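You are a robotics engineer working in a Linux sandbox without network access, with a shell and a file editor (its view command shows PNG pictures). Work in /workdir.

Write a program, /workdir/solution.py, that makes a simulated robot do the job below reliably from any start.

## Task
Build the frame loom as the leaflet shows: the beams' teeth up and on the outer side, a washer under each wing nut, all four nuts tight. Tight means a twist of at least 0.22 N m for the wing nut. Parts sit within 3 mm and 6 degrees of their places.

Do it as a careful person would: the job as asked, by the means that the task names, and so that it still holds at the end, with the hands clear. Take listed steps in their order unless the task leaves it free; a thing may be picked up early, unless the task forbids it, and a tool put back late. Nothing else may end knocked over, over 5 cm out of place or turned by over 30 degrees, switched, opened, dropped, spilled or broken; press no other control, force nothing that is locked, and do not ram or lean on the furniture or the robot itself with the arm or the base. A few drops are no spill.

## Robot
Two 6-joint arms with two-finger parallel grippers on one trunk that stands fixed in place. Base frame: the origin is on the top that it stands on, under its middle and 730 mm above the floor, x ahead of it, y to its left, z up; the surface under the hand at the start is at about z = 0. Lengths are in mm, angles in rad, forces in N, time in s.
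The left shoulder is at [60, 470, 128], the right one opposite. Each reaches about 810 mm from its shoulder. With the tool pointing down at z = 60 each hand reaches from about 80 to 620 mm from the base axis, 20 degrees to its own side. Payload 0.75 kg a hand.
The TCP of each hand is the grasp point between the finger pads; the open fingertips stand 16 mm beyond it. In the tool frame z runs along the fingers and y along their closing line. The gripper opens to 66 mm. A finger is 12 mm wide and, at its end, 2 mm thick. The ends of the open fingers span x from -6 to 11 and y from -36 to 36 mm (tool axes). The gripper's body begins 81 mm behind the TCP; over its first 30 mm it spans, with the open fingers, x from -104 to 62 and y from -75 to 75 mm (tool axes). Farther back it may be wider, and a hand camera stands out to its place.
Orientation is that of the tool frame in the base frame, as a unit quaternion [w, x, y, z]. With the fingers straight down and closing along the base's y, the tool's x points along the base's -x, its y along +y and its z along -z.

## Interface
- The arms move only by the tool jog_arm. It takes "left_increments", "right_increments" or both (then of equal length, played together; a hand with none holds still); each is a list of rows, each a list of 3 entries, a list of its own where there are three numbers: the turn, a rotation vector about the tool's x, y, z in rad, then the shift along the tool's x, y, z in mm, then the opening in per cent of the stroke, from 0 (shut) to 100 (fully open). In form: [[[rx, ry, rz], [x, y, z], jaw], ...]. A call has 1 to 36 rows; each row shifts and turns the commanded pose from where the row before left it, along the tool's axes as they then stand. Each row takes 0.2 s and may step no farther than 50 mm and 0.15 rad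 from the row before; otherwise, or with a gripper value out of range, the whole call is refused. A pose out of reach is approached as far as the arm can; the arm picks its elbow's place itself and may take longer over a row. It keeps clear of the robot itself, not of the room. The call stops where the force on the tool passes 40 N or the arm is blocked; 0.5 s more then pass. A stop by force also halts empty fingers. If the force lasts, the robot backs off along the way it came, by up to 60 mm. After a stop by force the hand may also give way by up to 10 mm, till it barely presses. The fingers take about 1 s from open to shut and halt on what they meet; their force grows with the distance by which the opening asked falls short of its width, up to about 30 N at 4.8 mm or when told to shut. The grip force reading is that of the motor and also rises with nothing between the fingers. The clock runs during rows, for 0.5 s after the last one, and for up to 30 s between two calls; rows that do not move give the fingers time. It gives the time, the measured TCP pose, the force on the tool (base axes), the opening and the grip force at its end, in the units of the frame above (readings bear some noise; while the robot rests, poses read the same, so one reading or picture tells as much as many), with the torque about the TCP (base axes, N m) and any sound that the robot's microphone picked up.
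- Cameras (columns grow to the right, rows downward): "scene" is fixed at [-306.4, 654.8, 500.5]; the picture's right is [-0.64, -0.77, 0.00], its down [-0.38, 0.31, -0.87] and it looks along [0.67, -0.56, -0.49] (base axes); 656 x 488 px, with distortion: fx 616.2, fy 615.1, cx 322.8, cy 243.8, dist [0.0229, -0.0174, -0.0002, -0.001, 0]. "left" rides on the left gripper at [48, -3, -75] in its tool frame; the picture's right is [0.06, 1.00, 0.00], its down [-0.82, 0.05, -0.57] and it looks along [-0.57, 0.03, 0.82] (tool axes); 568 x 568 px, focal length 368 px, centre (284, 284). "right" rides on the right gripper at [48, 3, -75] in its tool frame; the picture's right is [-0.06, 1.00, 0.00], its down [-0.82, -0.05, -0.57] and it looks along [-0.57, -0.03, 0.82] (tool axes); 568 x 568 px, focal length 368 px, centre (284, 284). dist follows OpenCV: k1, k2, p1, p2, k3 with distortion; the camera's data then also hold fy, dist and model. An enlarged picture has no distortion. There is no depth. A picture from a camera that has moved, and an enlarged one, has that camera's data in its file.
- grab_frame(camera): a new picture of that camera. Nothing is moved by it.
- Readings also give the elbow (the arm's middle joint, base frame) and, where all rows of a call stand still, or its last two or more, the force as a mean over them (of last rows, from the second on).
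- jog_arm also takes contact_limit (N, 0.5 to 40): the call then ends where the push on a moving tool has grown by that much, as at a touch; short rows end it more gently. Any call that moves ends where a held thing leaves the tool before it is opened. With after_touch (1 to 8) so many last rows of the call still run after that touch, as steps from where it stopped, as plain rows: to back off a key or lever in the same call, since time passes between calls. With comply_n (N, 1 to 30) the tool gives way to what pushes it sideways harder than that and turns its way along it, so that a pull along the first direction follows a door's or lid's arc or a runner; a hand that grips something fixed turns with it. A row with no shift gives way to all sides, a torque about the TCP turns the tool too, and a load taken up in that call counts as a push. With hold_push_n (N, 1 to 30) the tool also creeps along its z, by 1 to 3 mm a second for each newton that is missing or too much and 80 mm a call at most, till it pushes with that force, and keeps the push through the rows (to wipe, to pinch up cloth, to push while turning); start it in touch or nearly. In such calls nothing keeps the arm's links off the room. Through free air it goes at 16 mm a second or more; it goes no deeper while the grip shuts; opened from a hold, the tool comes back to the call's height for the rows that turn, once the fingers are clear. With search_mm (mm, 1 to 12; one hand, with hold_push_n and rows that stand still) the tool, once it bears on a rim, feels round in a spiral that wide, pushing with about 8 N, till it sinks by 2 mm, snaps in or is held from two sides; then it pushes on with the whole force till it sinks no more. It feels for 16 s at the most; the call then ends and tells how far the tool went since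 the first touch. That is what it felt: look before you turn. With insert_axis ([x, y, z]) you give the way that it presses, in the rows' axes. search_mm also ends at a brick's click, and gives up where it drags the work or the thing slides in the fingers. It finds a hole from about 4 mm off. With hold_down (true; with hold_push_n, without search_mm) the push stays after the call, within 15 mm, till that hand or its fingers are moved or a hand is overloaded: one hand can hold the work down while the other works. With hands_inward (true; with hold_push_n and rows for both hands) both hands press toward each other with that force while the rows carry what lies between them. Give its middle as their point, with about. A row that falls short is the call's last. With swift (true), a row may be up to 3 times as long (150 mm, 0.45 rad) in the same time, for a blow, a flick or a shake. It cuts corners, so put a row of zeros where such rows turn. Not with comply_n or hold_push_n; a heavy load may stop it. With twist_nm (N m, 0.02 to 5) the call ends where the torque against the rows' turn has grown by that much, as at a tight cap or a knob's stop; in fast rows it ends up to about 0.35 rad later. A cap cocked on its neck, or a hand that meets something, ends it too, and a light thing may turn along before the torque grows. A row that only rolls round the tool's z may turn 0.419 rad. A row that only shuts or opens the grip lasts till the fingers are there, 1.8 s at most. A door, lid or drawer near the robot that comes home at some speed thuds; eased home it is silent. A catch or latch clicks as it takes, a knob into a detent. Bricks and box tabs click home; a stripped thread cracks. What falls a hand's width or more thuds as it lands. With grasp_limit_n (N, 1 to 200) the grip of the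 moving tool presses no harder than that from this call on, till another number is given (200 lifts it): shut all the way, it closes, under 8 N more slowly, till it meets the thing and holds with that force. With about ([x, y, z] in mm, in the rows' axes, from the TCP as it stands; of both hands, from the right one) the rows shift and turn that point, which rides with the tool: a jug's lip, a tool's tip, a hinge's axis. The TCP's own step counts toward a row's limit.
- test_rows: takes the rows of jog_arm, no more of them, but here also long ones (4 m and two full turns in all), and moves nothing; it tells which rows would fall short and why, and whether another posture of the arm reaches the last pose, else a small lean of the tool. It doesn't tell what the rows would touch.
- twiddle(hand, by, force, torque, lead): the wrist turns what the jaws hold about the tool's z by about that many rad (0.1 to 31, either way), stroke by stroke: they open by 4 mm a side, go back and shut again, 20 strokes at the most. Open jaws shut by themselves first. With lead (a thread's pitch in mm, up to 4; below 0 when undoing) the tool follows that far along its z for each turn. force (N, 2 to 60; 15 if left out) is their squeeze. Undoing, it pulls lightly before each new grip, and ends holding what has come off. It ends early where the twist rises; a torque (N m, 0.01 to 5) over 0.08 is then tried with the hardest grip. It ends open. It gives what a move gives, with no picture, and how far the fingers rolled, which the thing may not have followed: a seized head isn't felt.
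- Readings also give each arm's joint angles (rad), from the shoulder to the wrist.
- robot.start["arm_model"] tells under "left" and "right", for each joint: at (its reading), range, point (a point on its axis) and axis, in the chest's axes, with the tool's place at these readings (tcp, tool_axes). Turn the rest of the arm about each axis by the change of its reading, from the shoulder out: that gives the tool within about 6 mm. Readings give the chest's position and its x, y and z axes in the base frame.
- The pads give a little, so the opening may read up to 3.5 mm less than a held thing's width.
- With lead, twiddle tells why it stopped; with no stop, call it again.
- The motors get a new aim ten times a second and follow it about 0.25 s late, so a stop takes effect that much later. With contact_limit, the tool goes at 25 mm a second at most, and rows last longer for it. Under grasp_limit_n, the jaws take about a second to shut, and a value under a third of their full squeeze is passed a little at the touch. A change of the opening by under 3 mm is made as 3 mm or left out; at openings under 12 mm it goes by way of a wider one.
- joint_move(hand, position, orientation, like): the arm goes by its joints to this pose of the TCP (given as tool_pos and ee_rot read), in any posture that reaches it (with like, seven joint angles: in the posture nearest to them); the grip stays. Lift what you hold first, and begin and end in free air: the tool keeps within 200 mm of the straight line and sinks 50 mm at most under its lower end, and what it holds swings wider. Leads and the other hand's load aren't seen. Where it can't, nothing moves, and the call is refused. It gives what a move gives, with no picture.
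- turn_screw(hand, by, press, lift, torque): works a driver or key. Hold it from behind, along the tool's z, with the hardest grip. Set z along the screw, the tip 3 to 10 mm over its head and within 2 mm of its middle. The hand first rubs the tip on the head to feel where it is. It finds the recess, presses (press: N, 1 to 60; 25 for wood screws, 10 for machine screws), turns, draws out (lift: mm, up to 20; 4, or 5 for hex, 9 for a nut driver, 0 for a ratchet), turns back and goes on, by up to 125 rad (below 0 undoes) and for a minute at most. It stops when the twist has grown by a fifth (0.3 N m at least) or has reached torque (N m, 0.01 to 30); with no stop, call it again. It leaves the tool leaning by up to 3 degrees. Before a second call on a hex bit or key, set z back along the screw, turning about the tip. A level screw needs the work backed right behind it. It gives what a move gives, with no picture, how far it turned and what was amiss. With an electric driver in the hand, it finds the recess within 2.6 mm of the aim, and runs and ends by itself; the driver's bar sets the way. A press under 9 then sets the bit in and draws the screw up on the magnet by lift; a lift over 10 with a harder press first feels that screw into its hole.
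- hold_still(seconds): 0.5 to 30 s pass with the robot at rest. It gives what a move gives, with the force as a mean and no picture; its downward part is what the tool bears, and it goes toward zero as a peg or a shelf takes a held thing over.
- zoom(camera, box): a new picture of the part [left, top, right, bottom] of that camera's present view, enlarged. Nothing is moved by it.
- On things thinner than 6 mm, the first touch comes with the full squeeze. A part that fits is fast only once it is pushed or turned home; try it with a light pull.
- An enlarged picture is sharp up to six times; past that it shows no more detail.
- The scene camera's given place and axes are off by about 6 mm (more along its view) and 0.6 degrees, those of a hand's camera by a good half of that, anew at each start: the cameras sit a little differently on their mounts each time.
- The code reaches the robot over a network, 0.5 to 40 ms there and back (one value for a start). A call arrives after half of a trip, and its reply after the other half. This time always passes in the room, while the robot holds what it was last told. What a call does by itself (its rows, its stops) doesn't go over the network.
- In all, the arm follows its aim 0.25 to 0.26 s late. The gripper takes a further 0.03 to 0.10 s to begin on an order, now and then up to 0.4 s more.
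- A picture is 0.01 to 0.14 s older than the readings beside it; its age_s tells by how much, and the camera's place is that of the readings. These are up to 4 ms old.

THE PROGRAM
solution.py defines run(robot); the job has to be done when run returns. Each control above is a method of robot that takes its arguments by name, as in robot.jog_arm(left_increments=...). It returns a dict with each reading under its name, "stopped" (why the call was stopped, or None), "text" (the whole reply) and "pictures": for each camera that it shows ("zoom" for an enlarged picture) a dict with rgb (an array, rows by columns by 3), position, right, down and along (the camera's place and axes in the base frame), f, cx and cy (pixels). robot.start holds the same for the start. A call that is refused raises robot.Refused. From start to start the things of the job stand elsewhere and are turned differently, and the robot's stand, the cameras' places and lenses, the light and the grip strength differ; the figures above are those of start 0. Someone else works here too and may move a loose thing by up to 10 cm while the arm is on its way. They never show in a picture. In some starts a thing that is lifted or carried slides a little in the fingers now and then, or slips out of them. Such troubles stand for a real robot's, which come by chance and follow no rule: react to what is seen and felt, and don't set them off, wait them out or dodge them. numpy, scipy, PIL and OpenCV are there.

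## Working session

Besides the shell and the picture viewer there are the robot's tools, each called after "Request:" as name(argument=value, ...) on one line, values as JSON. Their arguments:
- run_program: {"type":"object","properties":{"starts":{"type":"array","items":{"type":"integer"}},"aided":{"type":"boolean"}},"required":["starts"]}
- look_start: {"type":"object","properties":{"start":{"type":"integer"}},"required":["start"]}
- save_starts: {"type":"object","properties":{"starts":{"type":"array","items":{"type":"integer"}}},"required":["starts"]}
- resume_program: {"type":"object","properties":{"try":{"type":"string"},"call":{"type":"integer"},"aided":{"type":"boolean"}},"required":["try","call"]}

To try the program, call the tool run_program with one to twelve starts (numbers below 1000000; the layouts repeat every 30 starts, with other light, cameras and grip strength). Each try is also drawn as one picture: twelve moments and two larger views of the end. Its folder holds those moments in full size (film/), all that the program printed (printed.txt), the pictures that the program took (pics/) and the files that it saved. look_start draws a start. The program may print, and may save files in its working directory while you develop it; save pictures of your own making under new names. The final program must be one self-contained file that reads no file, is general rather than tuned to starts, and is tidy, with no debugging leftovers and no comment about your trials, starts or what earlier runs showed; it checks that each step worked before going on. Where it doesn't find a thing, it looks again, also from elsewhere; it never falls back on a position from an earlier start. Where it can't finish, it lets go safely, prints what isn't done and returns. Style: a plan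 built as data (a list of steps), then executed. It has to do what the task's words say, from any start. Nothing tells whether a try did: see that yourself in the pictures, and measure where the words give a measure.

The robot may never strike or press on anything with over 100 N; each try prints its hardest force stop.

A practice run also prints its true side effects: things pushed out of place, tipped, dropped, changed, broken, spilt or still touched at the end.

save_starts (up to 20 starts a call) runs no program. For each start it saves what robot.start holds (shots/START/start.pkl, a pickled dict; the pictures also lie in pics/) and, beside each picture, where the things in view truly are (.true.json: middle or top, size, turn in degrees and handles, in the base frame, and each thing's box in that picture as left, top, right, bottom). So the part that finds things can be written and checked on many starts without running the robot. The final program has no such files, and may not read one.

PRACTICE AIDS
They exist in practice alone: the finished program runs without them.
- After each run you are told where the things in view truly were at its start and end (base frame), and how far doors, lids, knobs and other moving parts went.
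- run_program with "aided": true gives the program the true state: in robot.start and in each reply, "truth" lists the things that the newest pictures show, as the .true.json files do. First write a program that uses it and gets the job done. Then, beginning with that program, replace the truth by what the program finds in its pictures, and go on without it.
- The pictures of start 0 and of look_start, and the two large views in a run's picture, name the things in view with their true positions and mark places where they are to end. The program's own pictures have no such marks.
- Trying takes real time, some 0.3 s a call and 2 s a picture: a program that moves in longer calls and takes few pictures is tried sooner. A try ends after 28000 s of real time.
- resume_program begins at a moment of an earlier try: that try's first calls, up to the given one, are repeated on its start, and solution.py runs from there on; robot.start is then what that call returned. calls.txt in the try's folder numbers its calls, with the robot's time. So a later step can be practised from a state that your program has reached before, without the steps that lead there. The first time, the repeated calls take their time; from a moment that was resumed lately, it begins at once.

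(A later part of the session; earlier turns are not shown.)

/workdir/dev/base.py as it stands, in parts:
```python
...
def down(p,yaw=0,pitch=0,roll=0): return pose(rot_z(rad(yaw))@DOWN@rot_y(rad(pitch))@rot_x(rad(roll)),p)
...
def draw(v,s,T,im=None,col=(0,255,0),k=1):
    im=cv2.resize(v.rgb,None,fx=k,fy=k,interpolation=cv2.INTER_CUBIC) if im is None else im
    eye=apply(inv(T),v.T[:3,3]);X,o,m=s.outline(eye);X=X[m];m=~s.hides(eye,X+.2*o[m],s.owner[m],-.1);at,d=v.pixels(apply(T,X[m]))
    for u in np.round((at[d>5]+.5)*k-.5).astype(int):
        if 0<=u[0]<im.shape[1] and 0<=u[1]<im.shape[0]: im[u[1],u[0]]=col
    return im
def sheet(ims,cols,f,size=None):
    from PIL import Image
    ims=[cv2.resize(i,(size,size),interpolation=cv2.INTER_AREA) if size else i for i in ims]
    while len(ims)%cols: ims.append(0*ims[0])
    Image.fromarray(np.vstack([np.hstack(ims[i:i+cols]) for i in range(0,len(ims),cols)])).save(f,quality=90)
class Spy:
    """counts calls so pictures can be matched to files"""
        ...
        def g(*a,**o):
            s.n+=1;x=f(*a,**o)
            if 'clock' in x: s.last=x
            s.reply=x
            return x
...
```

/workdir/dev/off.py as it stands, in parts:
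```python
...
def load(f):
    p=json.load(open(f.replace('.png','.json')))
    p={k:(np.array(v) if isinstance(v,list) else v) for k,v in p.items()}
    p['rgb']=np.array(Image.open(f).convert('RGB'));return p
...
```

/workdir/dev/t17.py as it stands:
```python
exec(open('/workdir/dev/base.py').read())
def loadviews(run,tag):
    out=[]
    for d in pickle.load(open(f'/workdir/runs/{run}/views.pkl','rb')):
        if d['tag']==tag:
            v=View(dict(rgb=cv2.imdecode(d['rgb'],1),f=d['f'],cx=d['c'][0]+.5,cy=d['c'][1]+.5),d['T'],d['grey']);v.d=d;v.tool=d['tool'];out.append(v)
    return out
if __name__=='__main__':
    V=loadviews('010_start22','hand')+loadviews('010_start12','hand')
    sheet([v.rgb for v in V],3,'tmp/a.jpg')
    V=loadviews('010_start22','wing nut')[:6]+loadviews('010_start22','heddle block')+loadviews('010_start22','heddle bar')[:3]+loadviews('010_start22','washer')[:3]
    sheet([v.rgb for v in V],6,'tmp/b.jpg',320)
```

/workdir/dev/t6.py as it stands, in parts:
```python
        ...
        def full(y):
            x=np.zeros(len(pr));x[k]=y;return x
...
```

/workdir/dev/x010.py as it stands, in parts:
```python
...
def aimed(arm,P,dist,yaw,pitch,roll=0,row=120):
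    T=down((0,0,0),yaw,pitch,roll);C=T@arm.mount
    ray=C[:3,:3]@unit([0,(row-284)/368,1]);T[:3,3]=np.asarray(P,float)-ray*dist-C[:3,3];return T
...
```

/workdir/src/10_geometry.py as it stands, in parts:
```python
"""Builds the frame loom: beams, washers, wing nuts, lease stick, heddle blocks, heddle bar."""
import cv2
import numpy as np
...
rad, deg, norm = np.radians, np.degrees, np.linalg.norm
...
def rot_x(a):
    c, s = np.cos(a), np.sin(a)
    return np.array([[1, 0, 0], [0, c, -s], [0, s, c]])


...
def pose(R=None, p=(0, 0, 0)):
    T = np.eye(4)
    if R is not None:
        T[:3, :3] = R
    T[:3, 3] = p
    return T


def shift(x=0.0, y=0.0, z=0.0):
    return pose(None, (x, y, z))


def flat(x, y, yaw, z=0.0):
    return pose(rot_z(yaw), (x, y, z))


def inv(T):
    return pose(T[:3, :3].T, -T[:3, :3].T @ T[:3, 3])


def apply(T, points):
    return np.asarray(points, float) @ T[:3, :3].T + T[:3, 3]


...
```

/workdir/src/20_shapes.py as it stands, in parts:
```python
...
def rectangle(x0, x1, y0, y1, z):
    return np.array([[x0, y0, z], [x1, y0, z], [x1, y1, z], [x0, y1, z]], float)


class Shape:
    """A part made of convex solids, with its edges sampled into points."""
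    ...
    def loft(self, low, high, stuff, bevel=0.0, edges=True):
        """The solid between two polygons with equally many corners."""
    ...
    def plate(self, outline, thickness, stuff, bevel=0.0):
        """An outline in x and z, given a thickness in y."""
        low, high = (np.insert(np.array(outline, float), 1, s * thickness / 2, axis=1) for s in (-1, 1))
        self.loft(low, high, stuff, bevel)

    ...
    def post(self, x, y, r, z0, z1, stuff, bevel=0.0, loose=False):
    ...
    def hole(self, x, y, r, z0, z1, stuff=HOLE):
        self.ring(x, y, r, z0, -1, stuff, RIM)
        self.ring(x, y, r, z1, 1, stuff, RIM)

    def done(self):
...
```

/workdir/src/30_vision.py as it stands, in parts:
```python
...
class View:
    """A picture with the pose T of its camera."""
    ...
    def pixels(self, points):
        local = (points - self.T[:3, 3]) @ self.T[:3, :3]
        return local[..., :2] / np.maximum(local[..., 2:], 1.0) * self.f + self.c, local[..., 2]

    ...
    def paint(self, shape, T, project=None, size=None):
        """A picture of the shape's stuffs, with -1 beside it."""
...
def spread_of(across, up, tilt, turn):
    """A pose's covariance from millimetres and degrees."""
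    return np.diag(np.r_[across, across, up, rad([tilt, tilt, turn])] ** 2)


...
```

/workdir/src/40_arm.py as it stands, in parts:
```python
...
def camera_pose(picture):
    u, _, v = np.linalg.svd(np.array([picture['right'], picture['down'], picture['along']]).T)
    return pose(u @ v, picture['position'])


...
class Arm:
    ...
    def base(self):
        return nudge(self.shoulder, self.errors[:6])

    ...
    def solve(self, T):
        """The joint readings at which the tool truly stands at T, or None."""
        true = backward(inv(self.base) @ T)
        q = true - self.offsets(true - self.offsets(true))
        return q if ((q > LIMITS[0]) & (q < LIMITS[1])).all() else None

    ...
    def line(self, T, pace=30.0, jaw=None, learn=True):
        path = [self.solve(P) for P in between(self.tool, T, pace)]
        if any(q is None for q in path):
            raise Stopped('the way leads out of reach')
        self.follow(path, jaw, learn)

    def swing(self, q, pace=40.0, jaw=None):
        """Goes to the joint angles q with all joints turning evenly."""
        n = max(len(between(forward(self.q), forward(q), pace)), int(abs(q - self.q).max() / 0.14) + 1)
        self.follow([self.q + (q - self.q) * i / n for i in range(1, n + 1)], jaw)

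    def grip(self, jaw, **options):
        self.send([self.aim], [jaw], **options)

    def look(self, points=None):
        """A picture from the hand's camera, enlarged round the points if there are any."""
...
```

View /workdir/tmp/a.jpg

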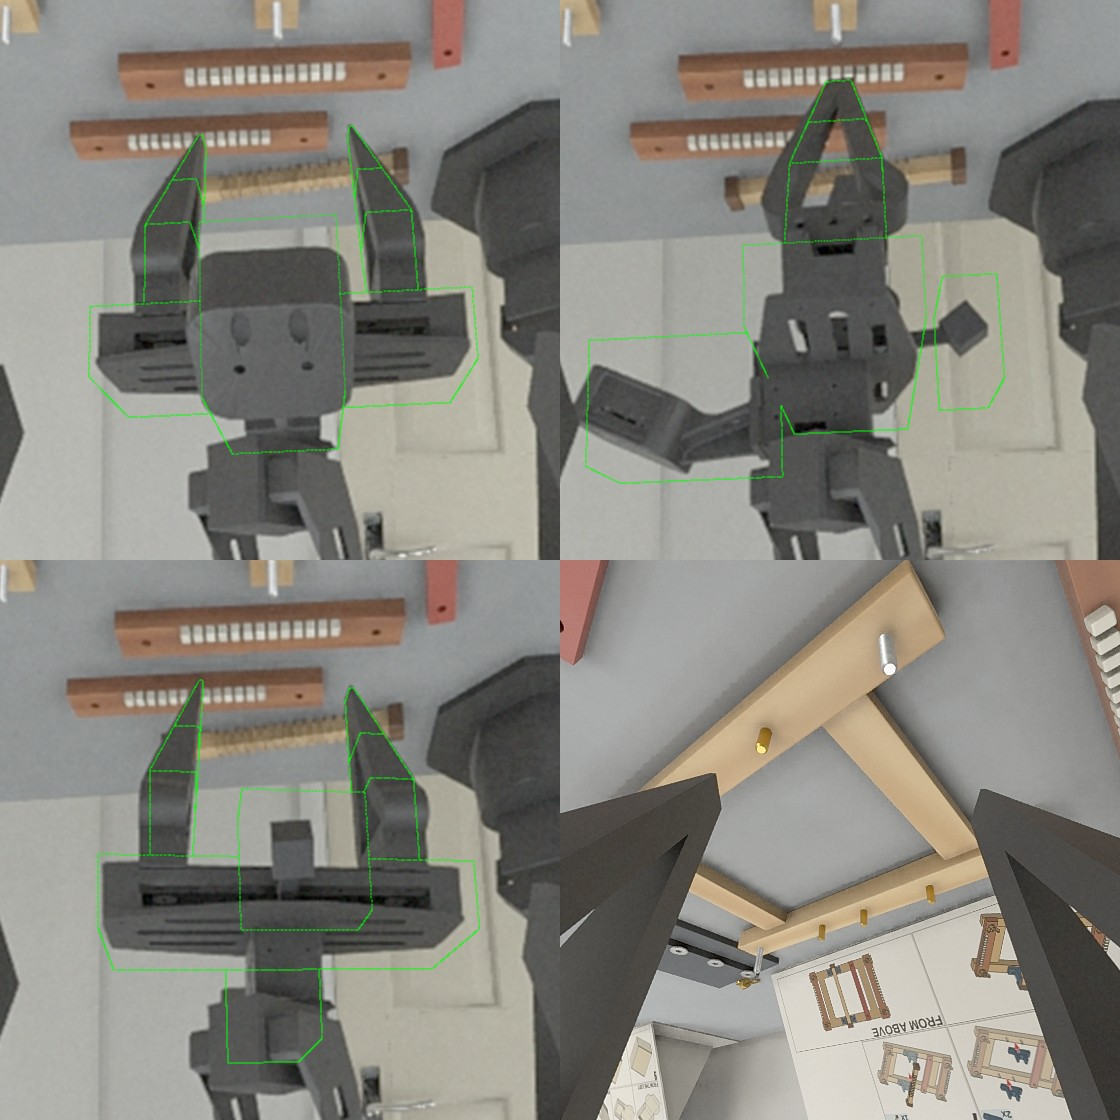

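```bash
cd /workdir; cat > src/25_parts.py <<'E'


# ---------------------------------------------------------------- the loom's parts and the hand

RAIL, BEAM_TOP, BOLT_TOP, PEG_TOP = 18.0, 33.0, 45.0, 31.5
BOLTS = [(x, y) for x in (-130, 130) for y in (-85, 85)]
TIP = np.array([3.15, 0, 16.0])
FINGER = [(16, -1.95, 8.25, 0, 1.7), (-10, -9.1, 13.7, 2.05, 12.7), (-36, -20, 22, 4, 25), (-76, -26, 26, 7, 28)]


def frame_shape():
    s = Shape(1.0)
    for y in (-85, 85):
        s.box(0, y, 300, 28, 0, RAIL, WOOD, 1.2)
        for x in (-130, 130):
            s.post(x, y, 2.85, RAIL, BOLT_TOP, STEEL, 0.5)
        for x in (-60, 2, 48):
            s.post(x, y, 2.85, RAIL, PEG_TOP, BRASS, 0.5)
    for x in (-95, 95):
        s.box(x, 0, 28, 150, 0, 12, WOOD, 1.2)
    return s.done()


def slat_shape(width, length, height, stuff, teeth=()):
    s = Shape(1.0)
    s.box(0, 0, width, length, 0, height, stuff, 0.55)
    for y in (-85, 85):
        s.hole(0, y, 3.4, 0, height)
    for y in teeth:
        s.box(10.9, y, 7.4, 5.7, height, 22.9, TOOTH, 0.6)
    return s.done()


def bar_shape():
    s = Shape(1.0)
    s.box(0, 0, 16, 196, 4, 20, WOOD, 0.6)
    for y in (-104.5, 104.5):
        s.box(0, y, 24, 13, 0, 24, CAP, 1.0)
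    return s.done()


def block_shape():
    s = Shape(0.5)
    s.box(0, 0, 64, 20, 0, 8.9, BLUE, 0.5)
    s.box(0, 0, 32, 20, 7, 24, BLUE, 0.5)
    for side in (-1, 1):
        s.plate([(side * x, z) for x, z in ((8.6, 22), (16, 22), (16, 40), (10.45, 40), (8.6, 37))], 20, BLUE, 0.5)
        s.hole(side * 23, 0, 3.45, 0, 8.9)
    return s.done()


def nut_shape():
    s = Shape(0.25)
    s.post(0, 0, 7, 0, 9, BRASS, 0.7, loose=True)
    wing = (6, 2.5), (12, 4.3), (17.55, 11.35), (16.5, 16.35), (14.6, 18), (10.15, 17.85), (5.35, 8.5)
    for side in (-1, 1):
        s.plate([(side * x, z) for x, z in wing], 4.15, BRASS, 1.4)
    return s.done()


def washer_shape():
    s = Shape(0.25)
    s.post(0, 0, 8.97, 0, 1.6, STEEL, 0.1, loose=True)
    s.hole(0, 0, 3.33, 0, 1.6)
    return s.done()


@lru_cache(200)
def hand_shape(opening, body=True):
    s = Shape(2.0 if body else 0.5)
    for side in (-1, 1):
        cuts = [rectangle(x0, x1, side * (opening / 2 + y0), side * (opening / 2 + y1), z)
                for z, x0, x1, y0, y1 in FINGER]
        for low, high in zip(cuts, cuts[1:]):
            s.loft(low, high, DARK)
    if body:
        s.box(0, 0, 64, 150, -200, -76, DARK)
        s.box(53, 0, 22, 16, -94, -66, DARK)
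        s.box(-67, 0, 74, 52, -140, -83, DARK)
    return s.done()


SHAPES = dict(frame=frame_shape(), beam=slat_shape(30, 210, 15, BEAM, range(-54, 55, 9)),
              stick=slat_shape(20, 200, 9, RED), bar=bar_shape(), block=block_shape(), nut=nut_shape(),
              washer=washer_shape())
E
sed -i 's/^import cv2$/from functools import lru_cache\n\nimport cv2/' src/10_geometry.py
cat > dev/t23.py <<'E'
exec(open('/workdir/dev/t17.py').read().split("if __name__")[0])
ims=[]
for name,k in (('wing nut','nut'),('heddle bar','bar')):
    s=SHAPES[k]
    for run,F0 in (('010_start12',flat(374,100,rad(-94))),('010_start22',flat(378,88,rad(-84))),('010_start6',flat(353,128,rad(-96)))):
        F=[d for d in pickle.load(open(f'runs/{run}/views.pkl','rb')) if d['tag']=='cal'][0]['F'];groups={}
        for v in loadviews(run,name): groups.setdefault(tuple(v.d['truth']['centre']),[]).append(v)
        for c,vs in groups.items():
            t=vs[0].d['truth'];G=F@inv(F0)@flat(c[0],c[1],rad(t['yaw']),t['foot_top_z'][0])
            for v in vs: v.blocked=cv2.dilate((v.paint(hand_shape(66,False),v.tool)>=0).astype(np.uint8),np.ones((9,9)))>0
            H=[G,G@flat(0,0,np.pi)]
            if k=='nut': H=[g@shift(z=7)@pose(rot_x(np.pi/2))@shift(z=-9) for g in H]
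            R=[fit(s,g,spread_of(5,2,20 if k=='nut' else .5,5),vs,[100,70,40,40,24,15,8,6,4] if k=='nut' else [24,15,8,4,3]) for g in H]
            r=max(R,key=lambda r:r['count']);T=r['T']
            print(k,t['size'],t['foot_top_z'],len(vs),'share %.2f rms %.2f'%(r['share'],r['rms']),'z',T[2,3].round(1),'axes z',deg(np.arcsin(T[2,:3])))
            if k=='bar': ims.append(cv2.getRectSubPix(draw(vs[1],s,T,k=2),(760,380),tuple(map(float,2*vs[1].pixels(T[:3,3])[0]))))
sheet(ims,1,'tmp/a.jpg')
E
python dev/t23.py; grep -h -o '"name": "leaflet"[^}]*' shots/*/pics/*.true.json | sort -u | cut -c1-140;  grep -h -o '"name": "[a-z ]*"' shots/*/pics/*.true.json | sort | uniq -c
```

```text
nut [35.0, 14.0, 18.0] [0.0, 14.0] 6 share 0.44 rms 0.80 z 4.5 axes z [ 0.57 89.4  -0.2 ]
nut [35.0, 14.0, 18.0] [0.0, 14.0] 6 share 0.39 rms 0.73 z 4.5 axes z [-0.45 88.02  1.92]
nut [35.0, 14.0, 18.0] [0.0, 14.0] 6 share 0.24 rms 0.72 z 5.7 axes z [-0.88 86.33 -3.56]
nut [35.0, 14.0, 18.0] [8.0, 22.0] 6 share 0.30 rms 0.64 z 13.2 axes z [ 1.15 88.62 -0.76]
bar [24.0, 222.0, 24.0] [0.0, 24.0] 6 share 0.86 rms 0.45 z -2.4 axes z [ 0.27 -0.08 89.72]
bar [24.0, 222.0, 24.0] [0.0, 24.0] 6 share 0.88 rms 0.45 z -1.6 axes z [-0.51  0.09 89.48]
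bar [24.0, 222.0, 24.0] [0.0, 24.0] 6 share 0.87 rms 0.43 z -2.4 axes z [-0.27 -0.17 89.68]
"name": "leaflet", "centre": [622.0, 95.0, 133.0], "size": [420.0, 193.0, 265.0], "yaw": -88.0, "tilt": 0, "foot_top_z": [0.0, 265.0], "box"
"name": "leaflet", "centre": [622.0, 95.0, 133.0], "size": [420.0, 193.0, 265.0], "yaw": -88.0, "tilt": 0, "foot_top_z": [0.0, 265.0], "box"
"name": "leaflet", "centre": [622.0, 95.0, 133.0], "size": [420.0, 193.0, 265.0], "yaw": -88.0, "tilt": 0, "foot_top_z": [0.0, 265.0], "box"
"name": "leaflet", "centre": [625.0, 23.0, 133.0], "size": [420.0, 193.0, 265.0], "yaw": -89.0, "tilt": 0, "foot_top_z": [0.0, 265.0], "box"
"name": "leaflet", "centre": [625.0, 23.0, 133.0], "size": [420.0, 193.0, 265.0], "yaw": -89.0, "tilt": 0, "foot_top_z": [0.0, 265.0], "box"
"name": "leaflet", "centre": [625.0, 23.0, 133.0], "size": [420.0, 193.0, 265.0], "yaw": -89.0, "tilt": 0, "foot_top_z": [0.0, 265.0], "box"
"name": "leaflet", "centre": [631.0, 100.0, 133.0], "size": [420.0, 193.0, 265.0], "yaw": -91.0, "tilt": 0, "foot_top_z": [0.0, 265.0], "box
"name": "leaflet", "centre": [631.0, 100.0, 133.0], "size": [420.0, 193.0, 265.0], "yaw": -91.0, "tilt": 0, "foot_top_z": [0.0, 265.0], "box
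"name": "leaflet", "centre": [631.0, 100.0, 133.0], "size": [420.0, 193.0, 265.0], "yaw": -91.0, "tilt": 0, "foot_top_z": [0.0, 265.0], "box
"name": "leaflet", "centre": [632.0, 87.0, 133.0], "size": [420.0, 193.0, 265.0], "yaw": -91.0, "tilt": 0, "foot_top_z": [0.0, 265.0], "box"
"name": "leaflet", "centre": [632.0, 87.0, 133.0], "size": [420.0, 193.0, 265.0], "yaw": -91.0, "tilt": 0, "foot_top_z": [0.0, 265.0], "box"
"name": "leaflet", "centre": [632.0, 87.0, 133.0], "size": [420.0, 193.0, 265.0], "yaw": -91.0, "tilt": 0, "foot_top_z": [0.0, 265.0], "box"
"name": "leaflet", "centre": [635.0, 98.0, 133.0], "size": [420.0, 193.0, 265.0], "yaw": -91.0, "tilt": 0, "foot_top_z": [0.0, 265.0], "box"
"name": "leaflet", "centre": [635.0, 98.0, 133.0], "size": [420.0, 193.0, 265.0], "yaw": -91.0, "tilt": 0, "foot_top_z": [0.0, 265.0], "box"
"name": "leaflet", "centre": [635.0, 98.0, 133.0], "size": [420.0, 193.0, 265.0], "yaw": -91.0, "tilt": 0, "foot_top_z": [0.0, 265.0], "box"
     90 "name": "heddle bar"
    180 "name": "heddle block"
     15 "name": "leaflet"
     90 "name": "lease stick"
     90 "name": "loom frame"
     90 "name": "parts board"
    180 "name": "warp beam"
    360 "name": "washer"
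    345 "name": "wing nut"
```

```bash
cd /workdir; cat > dev/t24.py <<'E'
exec(open('/workdir/dev/base.py').read())
class R: start=pickle.load(open('shots/0/start.pkl','rb'))
def camera_over(arm,x,y,h,yaw,pitch):
    hd=deg(np.arctan2(y-arm.shoulder[1,3],x-arm.shoulder[0,3]))
    T=down((0,0,0),hd+yaw,pitch);T[:3,3]=np.array([x,y,h])-(T@arm.mount)[:3,3];return T
gx,gy=np.meshgrid(np.arange(-50,800,5.),np.arange(-550,750,5.),indexing='ij');G=np.stack([gx,gy,0*gx],-1)
ims=[]
for side,spots in (('left',[(330,130,450,155,30),(330,380,430,-155,30),(200,200,400,-155,25),(330,520,400,155,25),(300,250,400,0,0),(150,100,380,90,15)]),
                   ('right',[(330,-130,450,-155,30),(430,-260,400,155,35),(200,-170,400,155,25),(300,-330,400,0,0),(280,-60,350,0,0),(170,-60,350,-90,15)])):
    a=Arm(R,side);cov=0*gx
    for s in spots:
        T=camera_over(a,*s);q=a.solve(T);print(side,s,None if q is None else q.round(2),T[:3,3].round())
        v=View(dict(rgb=np.full((568,568,3),128,np.uint8),f=368,cx=284,cy=284),T@a.mount,None)
        m=cv2.dilate((v.paint(hand_shape(66,False),T)>=0).astype(np.uint8),np.ones((15,15)))>0
        at,d=v.pixels(G);ok=(d>0)&(d<650)&(at>10).all(-1)&(at<558).all(-1);at=np.clip(at,0,567).astype(int);cov+=ok&~m[at[...,1],at[...,0]]
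    im=cv2.resize(cv2.applyColorMap((cov*42).astype(np.uint8),cv2.COLORMAP_JET)[::-1,::-1,::-1].copy(),None,fx=2,fy=2,interpolation=0)
    for x in range(0,800,100): cv2.line(im,(0,int((795-x)*.4)),(999,int((795-x)*.4)),(255,255,255) if x==0 else (0,0,0))
    for y in range(-500,750,100): cv2.line(im,(int((745-y)*.4),0),(int((745-y)*.4),999),(255,255,255) if y==0 else (0,0,0))
    ims.append(im)
sheet(ims,2,'tmp/a.jpg')
E
python dev/t24.py
```

```text
left (330, 130, 450, 155, 30) [-0.78  0.    1.2  -0.27  1.48 -2.62] [326. 133. 361.]
left (330, 380, 430, -155, 30) [-0.56 -0.49  1.74  0.32  1.47  2.5 ] [326. 377. 341.]
left (200, 200, 400, -155, 25) [-1.29 -0.43  1.77  0.25  1.44  2.52] [189. 205. 312.]
left (330, 520, 400, 155, 25) [ 0.38 -0.53  1.85 -0.26  1.47 -2.52] [318. 520. 312.]
left (300, 250, 400, 0, 0) [-0.73  0.11  1.1   0.    1.93  0.01] [337. 220. 325.]
left (150, 100, 380, 90, 15) [-1.13  0.12  1.22 -0.27  1.85 -1.43] [176. 109. 295.]
right (330, -130, 450, -155, 30) [0.78 0.   1.21 0.27 1.48 2.62] [ 326. -133.  361.]
right (430, -260, 400, 155, 35) [ 0.67 -0.09  1.52 -0.35  1.21 -2.51] [ 433. -257.  311.]
right (200, -170, 400, 155, 25) [ 1.31 -0.34  1.7  -0.25  1.42 -2.54] [ 189. -175.  312.]
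right (300, -330, 400, 0, 0) [ 0.52 -0.06  1.31  0.    1.89 -0.01] [ 343. -308.  325.]
right (280, -60, 350, 0, 0) None [305. -19. 275.]
right (170, -60, 350, -90, 15) [1.12 0.26 1.13 0.26 1.8  1.44] [195. -70. 265.]
```

View /workdir/tmp/a.jpg

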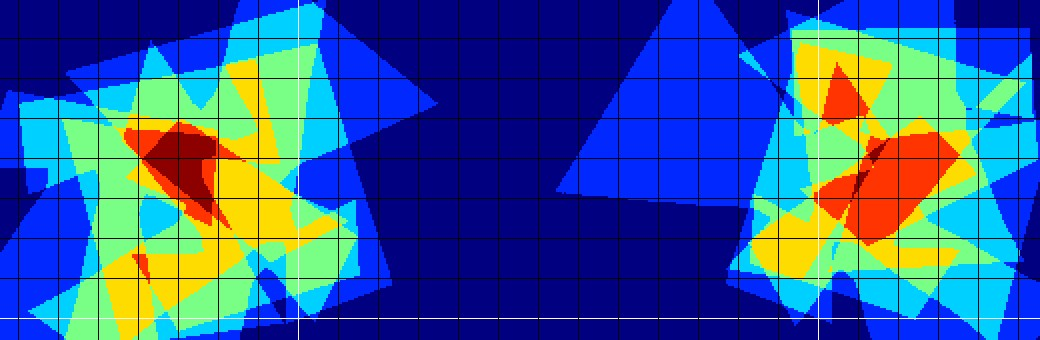

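```bash
cd /workdir; cat > dev/t25.py <<'E'
exec(open('/workdir/dev/base.py').read())
ims=[]
for s in (5,15,24,26,16,11):
    p=pickle.load(open(f'shots/{s}/start.pkl','rb'))['pictures']['scene'];v=View(p,camera_pose(p),None);im=p['rgb'].copy()
    for z in (0,100,200,300,400):
        u=v.pixels(np.array([0,0,z]))[0].astype(int);cv2.circle(im,tuple(map(int,u)),4,(255,0,0),-1)
    ims.append(cv2.resize(im,(437,325),interpolation=cv2.INTER_AREA))
sheet(ims,3,'tmp/a.jpg')
E
python dev/t25.py
```

```text
(no output)
```

View /workdir/tmp/a.jpg

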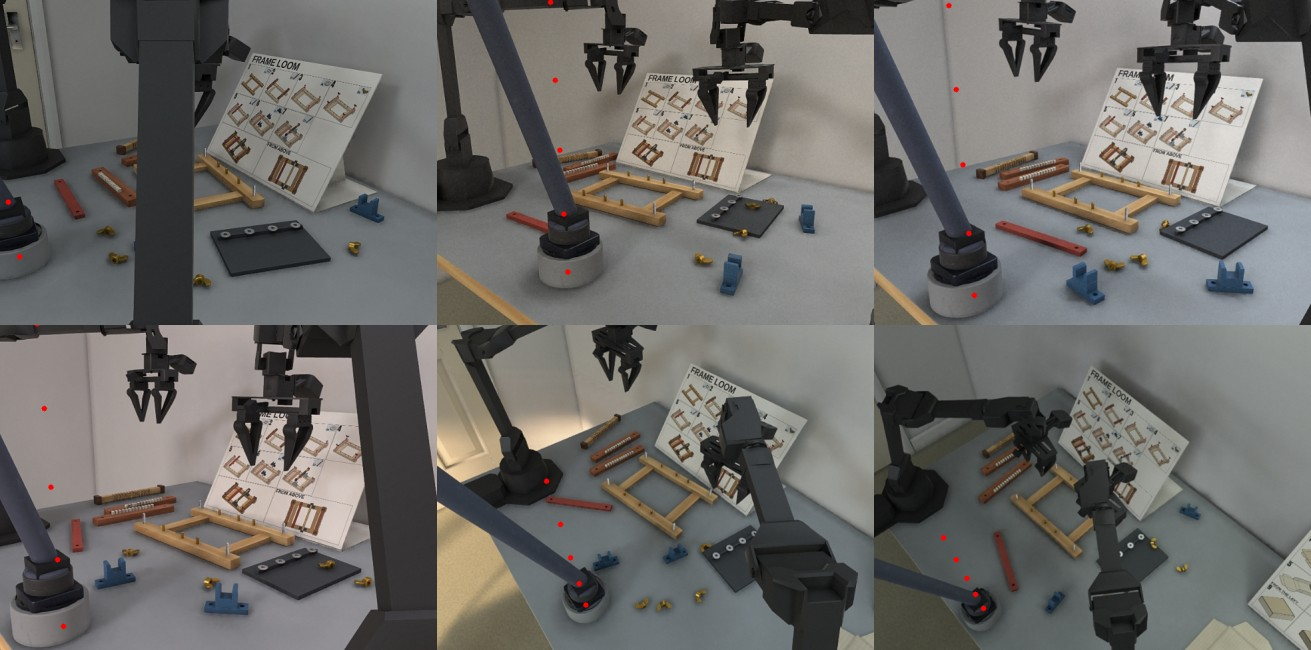

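```bash
cd /workdir; cat > dev/t26.py <<'E'
exec(open('/workdir/dev/x010.py').read())
class R: start=pickle.load(open('shots/0/start.pkl','rb'))
a=Arm(R,'left')
for (u,w),dist,yaw,pitch,roll in [((60,0),250,-55,5,10),((60,0),250,55,0,-10),((100,-60),190,0,-15,0),((-20,-60),200,30,15,15),((-20,-60),200,-30,-5,-18),((110,40),170,70,10,0),((110,40),170,-75,10,0),((60,-80),160,0,20,0),((0,-80),180,10,-20,0)]:
    T=aimed(a,np.array([385+w,120+u,18]),dist+25,-45+yaw,pitch,roll,160);p=T[:3,3];hd=deg(np.arctan2(p[1]-470,p[0]-60));q=a.solve(T)
    print(p.round(),round(-45+yaw-hd),pitch,roll,None if q is None else q.round(2))
E
python dev/t26.py
cat > solution.py <<'E'
exec(open('/workdir/dev/base.py').read())
STATIONS=[(326,133,361,155,30,0),(433,257,311,-155,35,0),(326,377,341,-155,30,0),(318,490,312,155,25,0),(189,205,312,-155,25,0),(176,109,295,90,15,0),(337,220,325,0,0,0),
 (390,190,205,-55,5,10),(340,150,205,60,0,-10),(300,230,140,0,-15,0),(290,110,160,40,15,15),(320,140,150,-25,-5,-18),(410,240,125,70,10,0),(410,230,125,-75,10,0),(310,170,130,5,20,0),(250,130,125,20,-20,0)]
def run(robot):
    robot=Spy(robot);arms={h:Arm(robot,h) for h in ('left','right')};log=[];truth={}
    def keep(a,v,tag):
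        log.append(dict(tag=tag,side=a.side,rgb=cv2.imencode('.png',v.rgb)[1],f=v.f,c=v.c,T=v.T,q=v.q,tool=v.tool,grey=v.grey,opening=a.opening))
        for t in robot.reply.get('truth',[]): truth[(t['name'],tuple(t['centre']))]=t
    def station(a,x,y,z,yaw,pitch,roll):
        g=1 if a.side=='left' else -1
        return down((x,g*y,z),g*(deg(np.arctan2(y-470,x-60))+yaw),pitch,g*roll)
    for a in arms.values(): a.swing(a.solve(station(a,260,430,230,0,0,0)))
    for a in arms.values():
        for s in STATIONS:
            q=a.solve(station(a,*s))
            if q is None: print('skip',s);continue
            a.swing(q);a.grip(66);v=a.look();keep(a,v,'survey')
        a.swing(a.solve(station(a,260,430,230,0,0,0)));a.grip(66)
        v=a.look(apply(a.tool,[[0,-45,16],[0,45,16],[0,0,-20]]));keep(a,v,'finger')
    pickle.dump(log,open('views.pkl','wb'));pickle.dump((list(truth.values()),{k:v for k,v in robot.start.items()}),open('truth.pkl','wb'))
    print(robot.last['clock'],[t['centre'] for t in truth.values() if t['name'] in('wing nut','leaflet')])
E
```

```text
[418. 188. 206.] -62 5 10 [-0.67  0.51  0.93 -0.01  1.9   1.07]
[362. 141. 204.] 57 0 -10 [-0.87  0.42  1.07  0.09  1.8  -1.03]
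[292. 252. 142.] -2 -15 0 [-0.75 -0.25  2.16 -0.01  0.97  0.04]
[354. 129. 154.] 34 15 15 [-0.71  0.4   1.31 -0.35  1.55 -0.45]
[275. 115. 150.] -16 -5 -18 [-1.17  0.13  1.71  0.32  1.19  0.02]
[437. 235. 130.] 57 10 0 [-0.5   0.39  1.37 -0.14  1.49 -0.91]
[418. 219. 130.] -85 10 0 [-0.69  0.32  1.49  0.18  1.37  1.37]
[327. 158. 116.] 4 20 0 [-0.85  0.46  1.34 -0.02  1.69 -0.07]
[263. 149. 129.] 23 -20 0 [-1.09 -0.06  2.02  0.21  0.88 -0.59]
```

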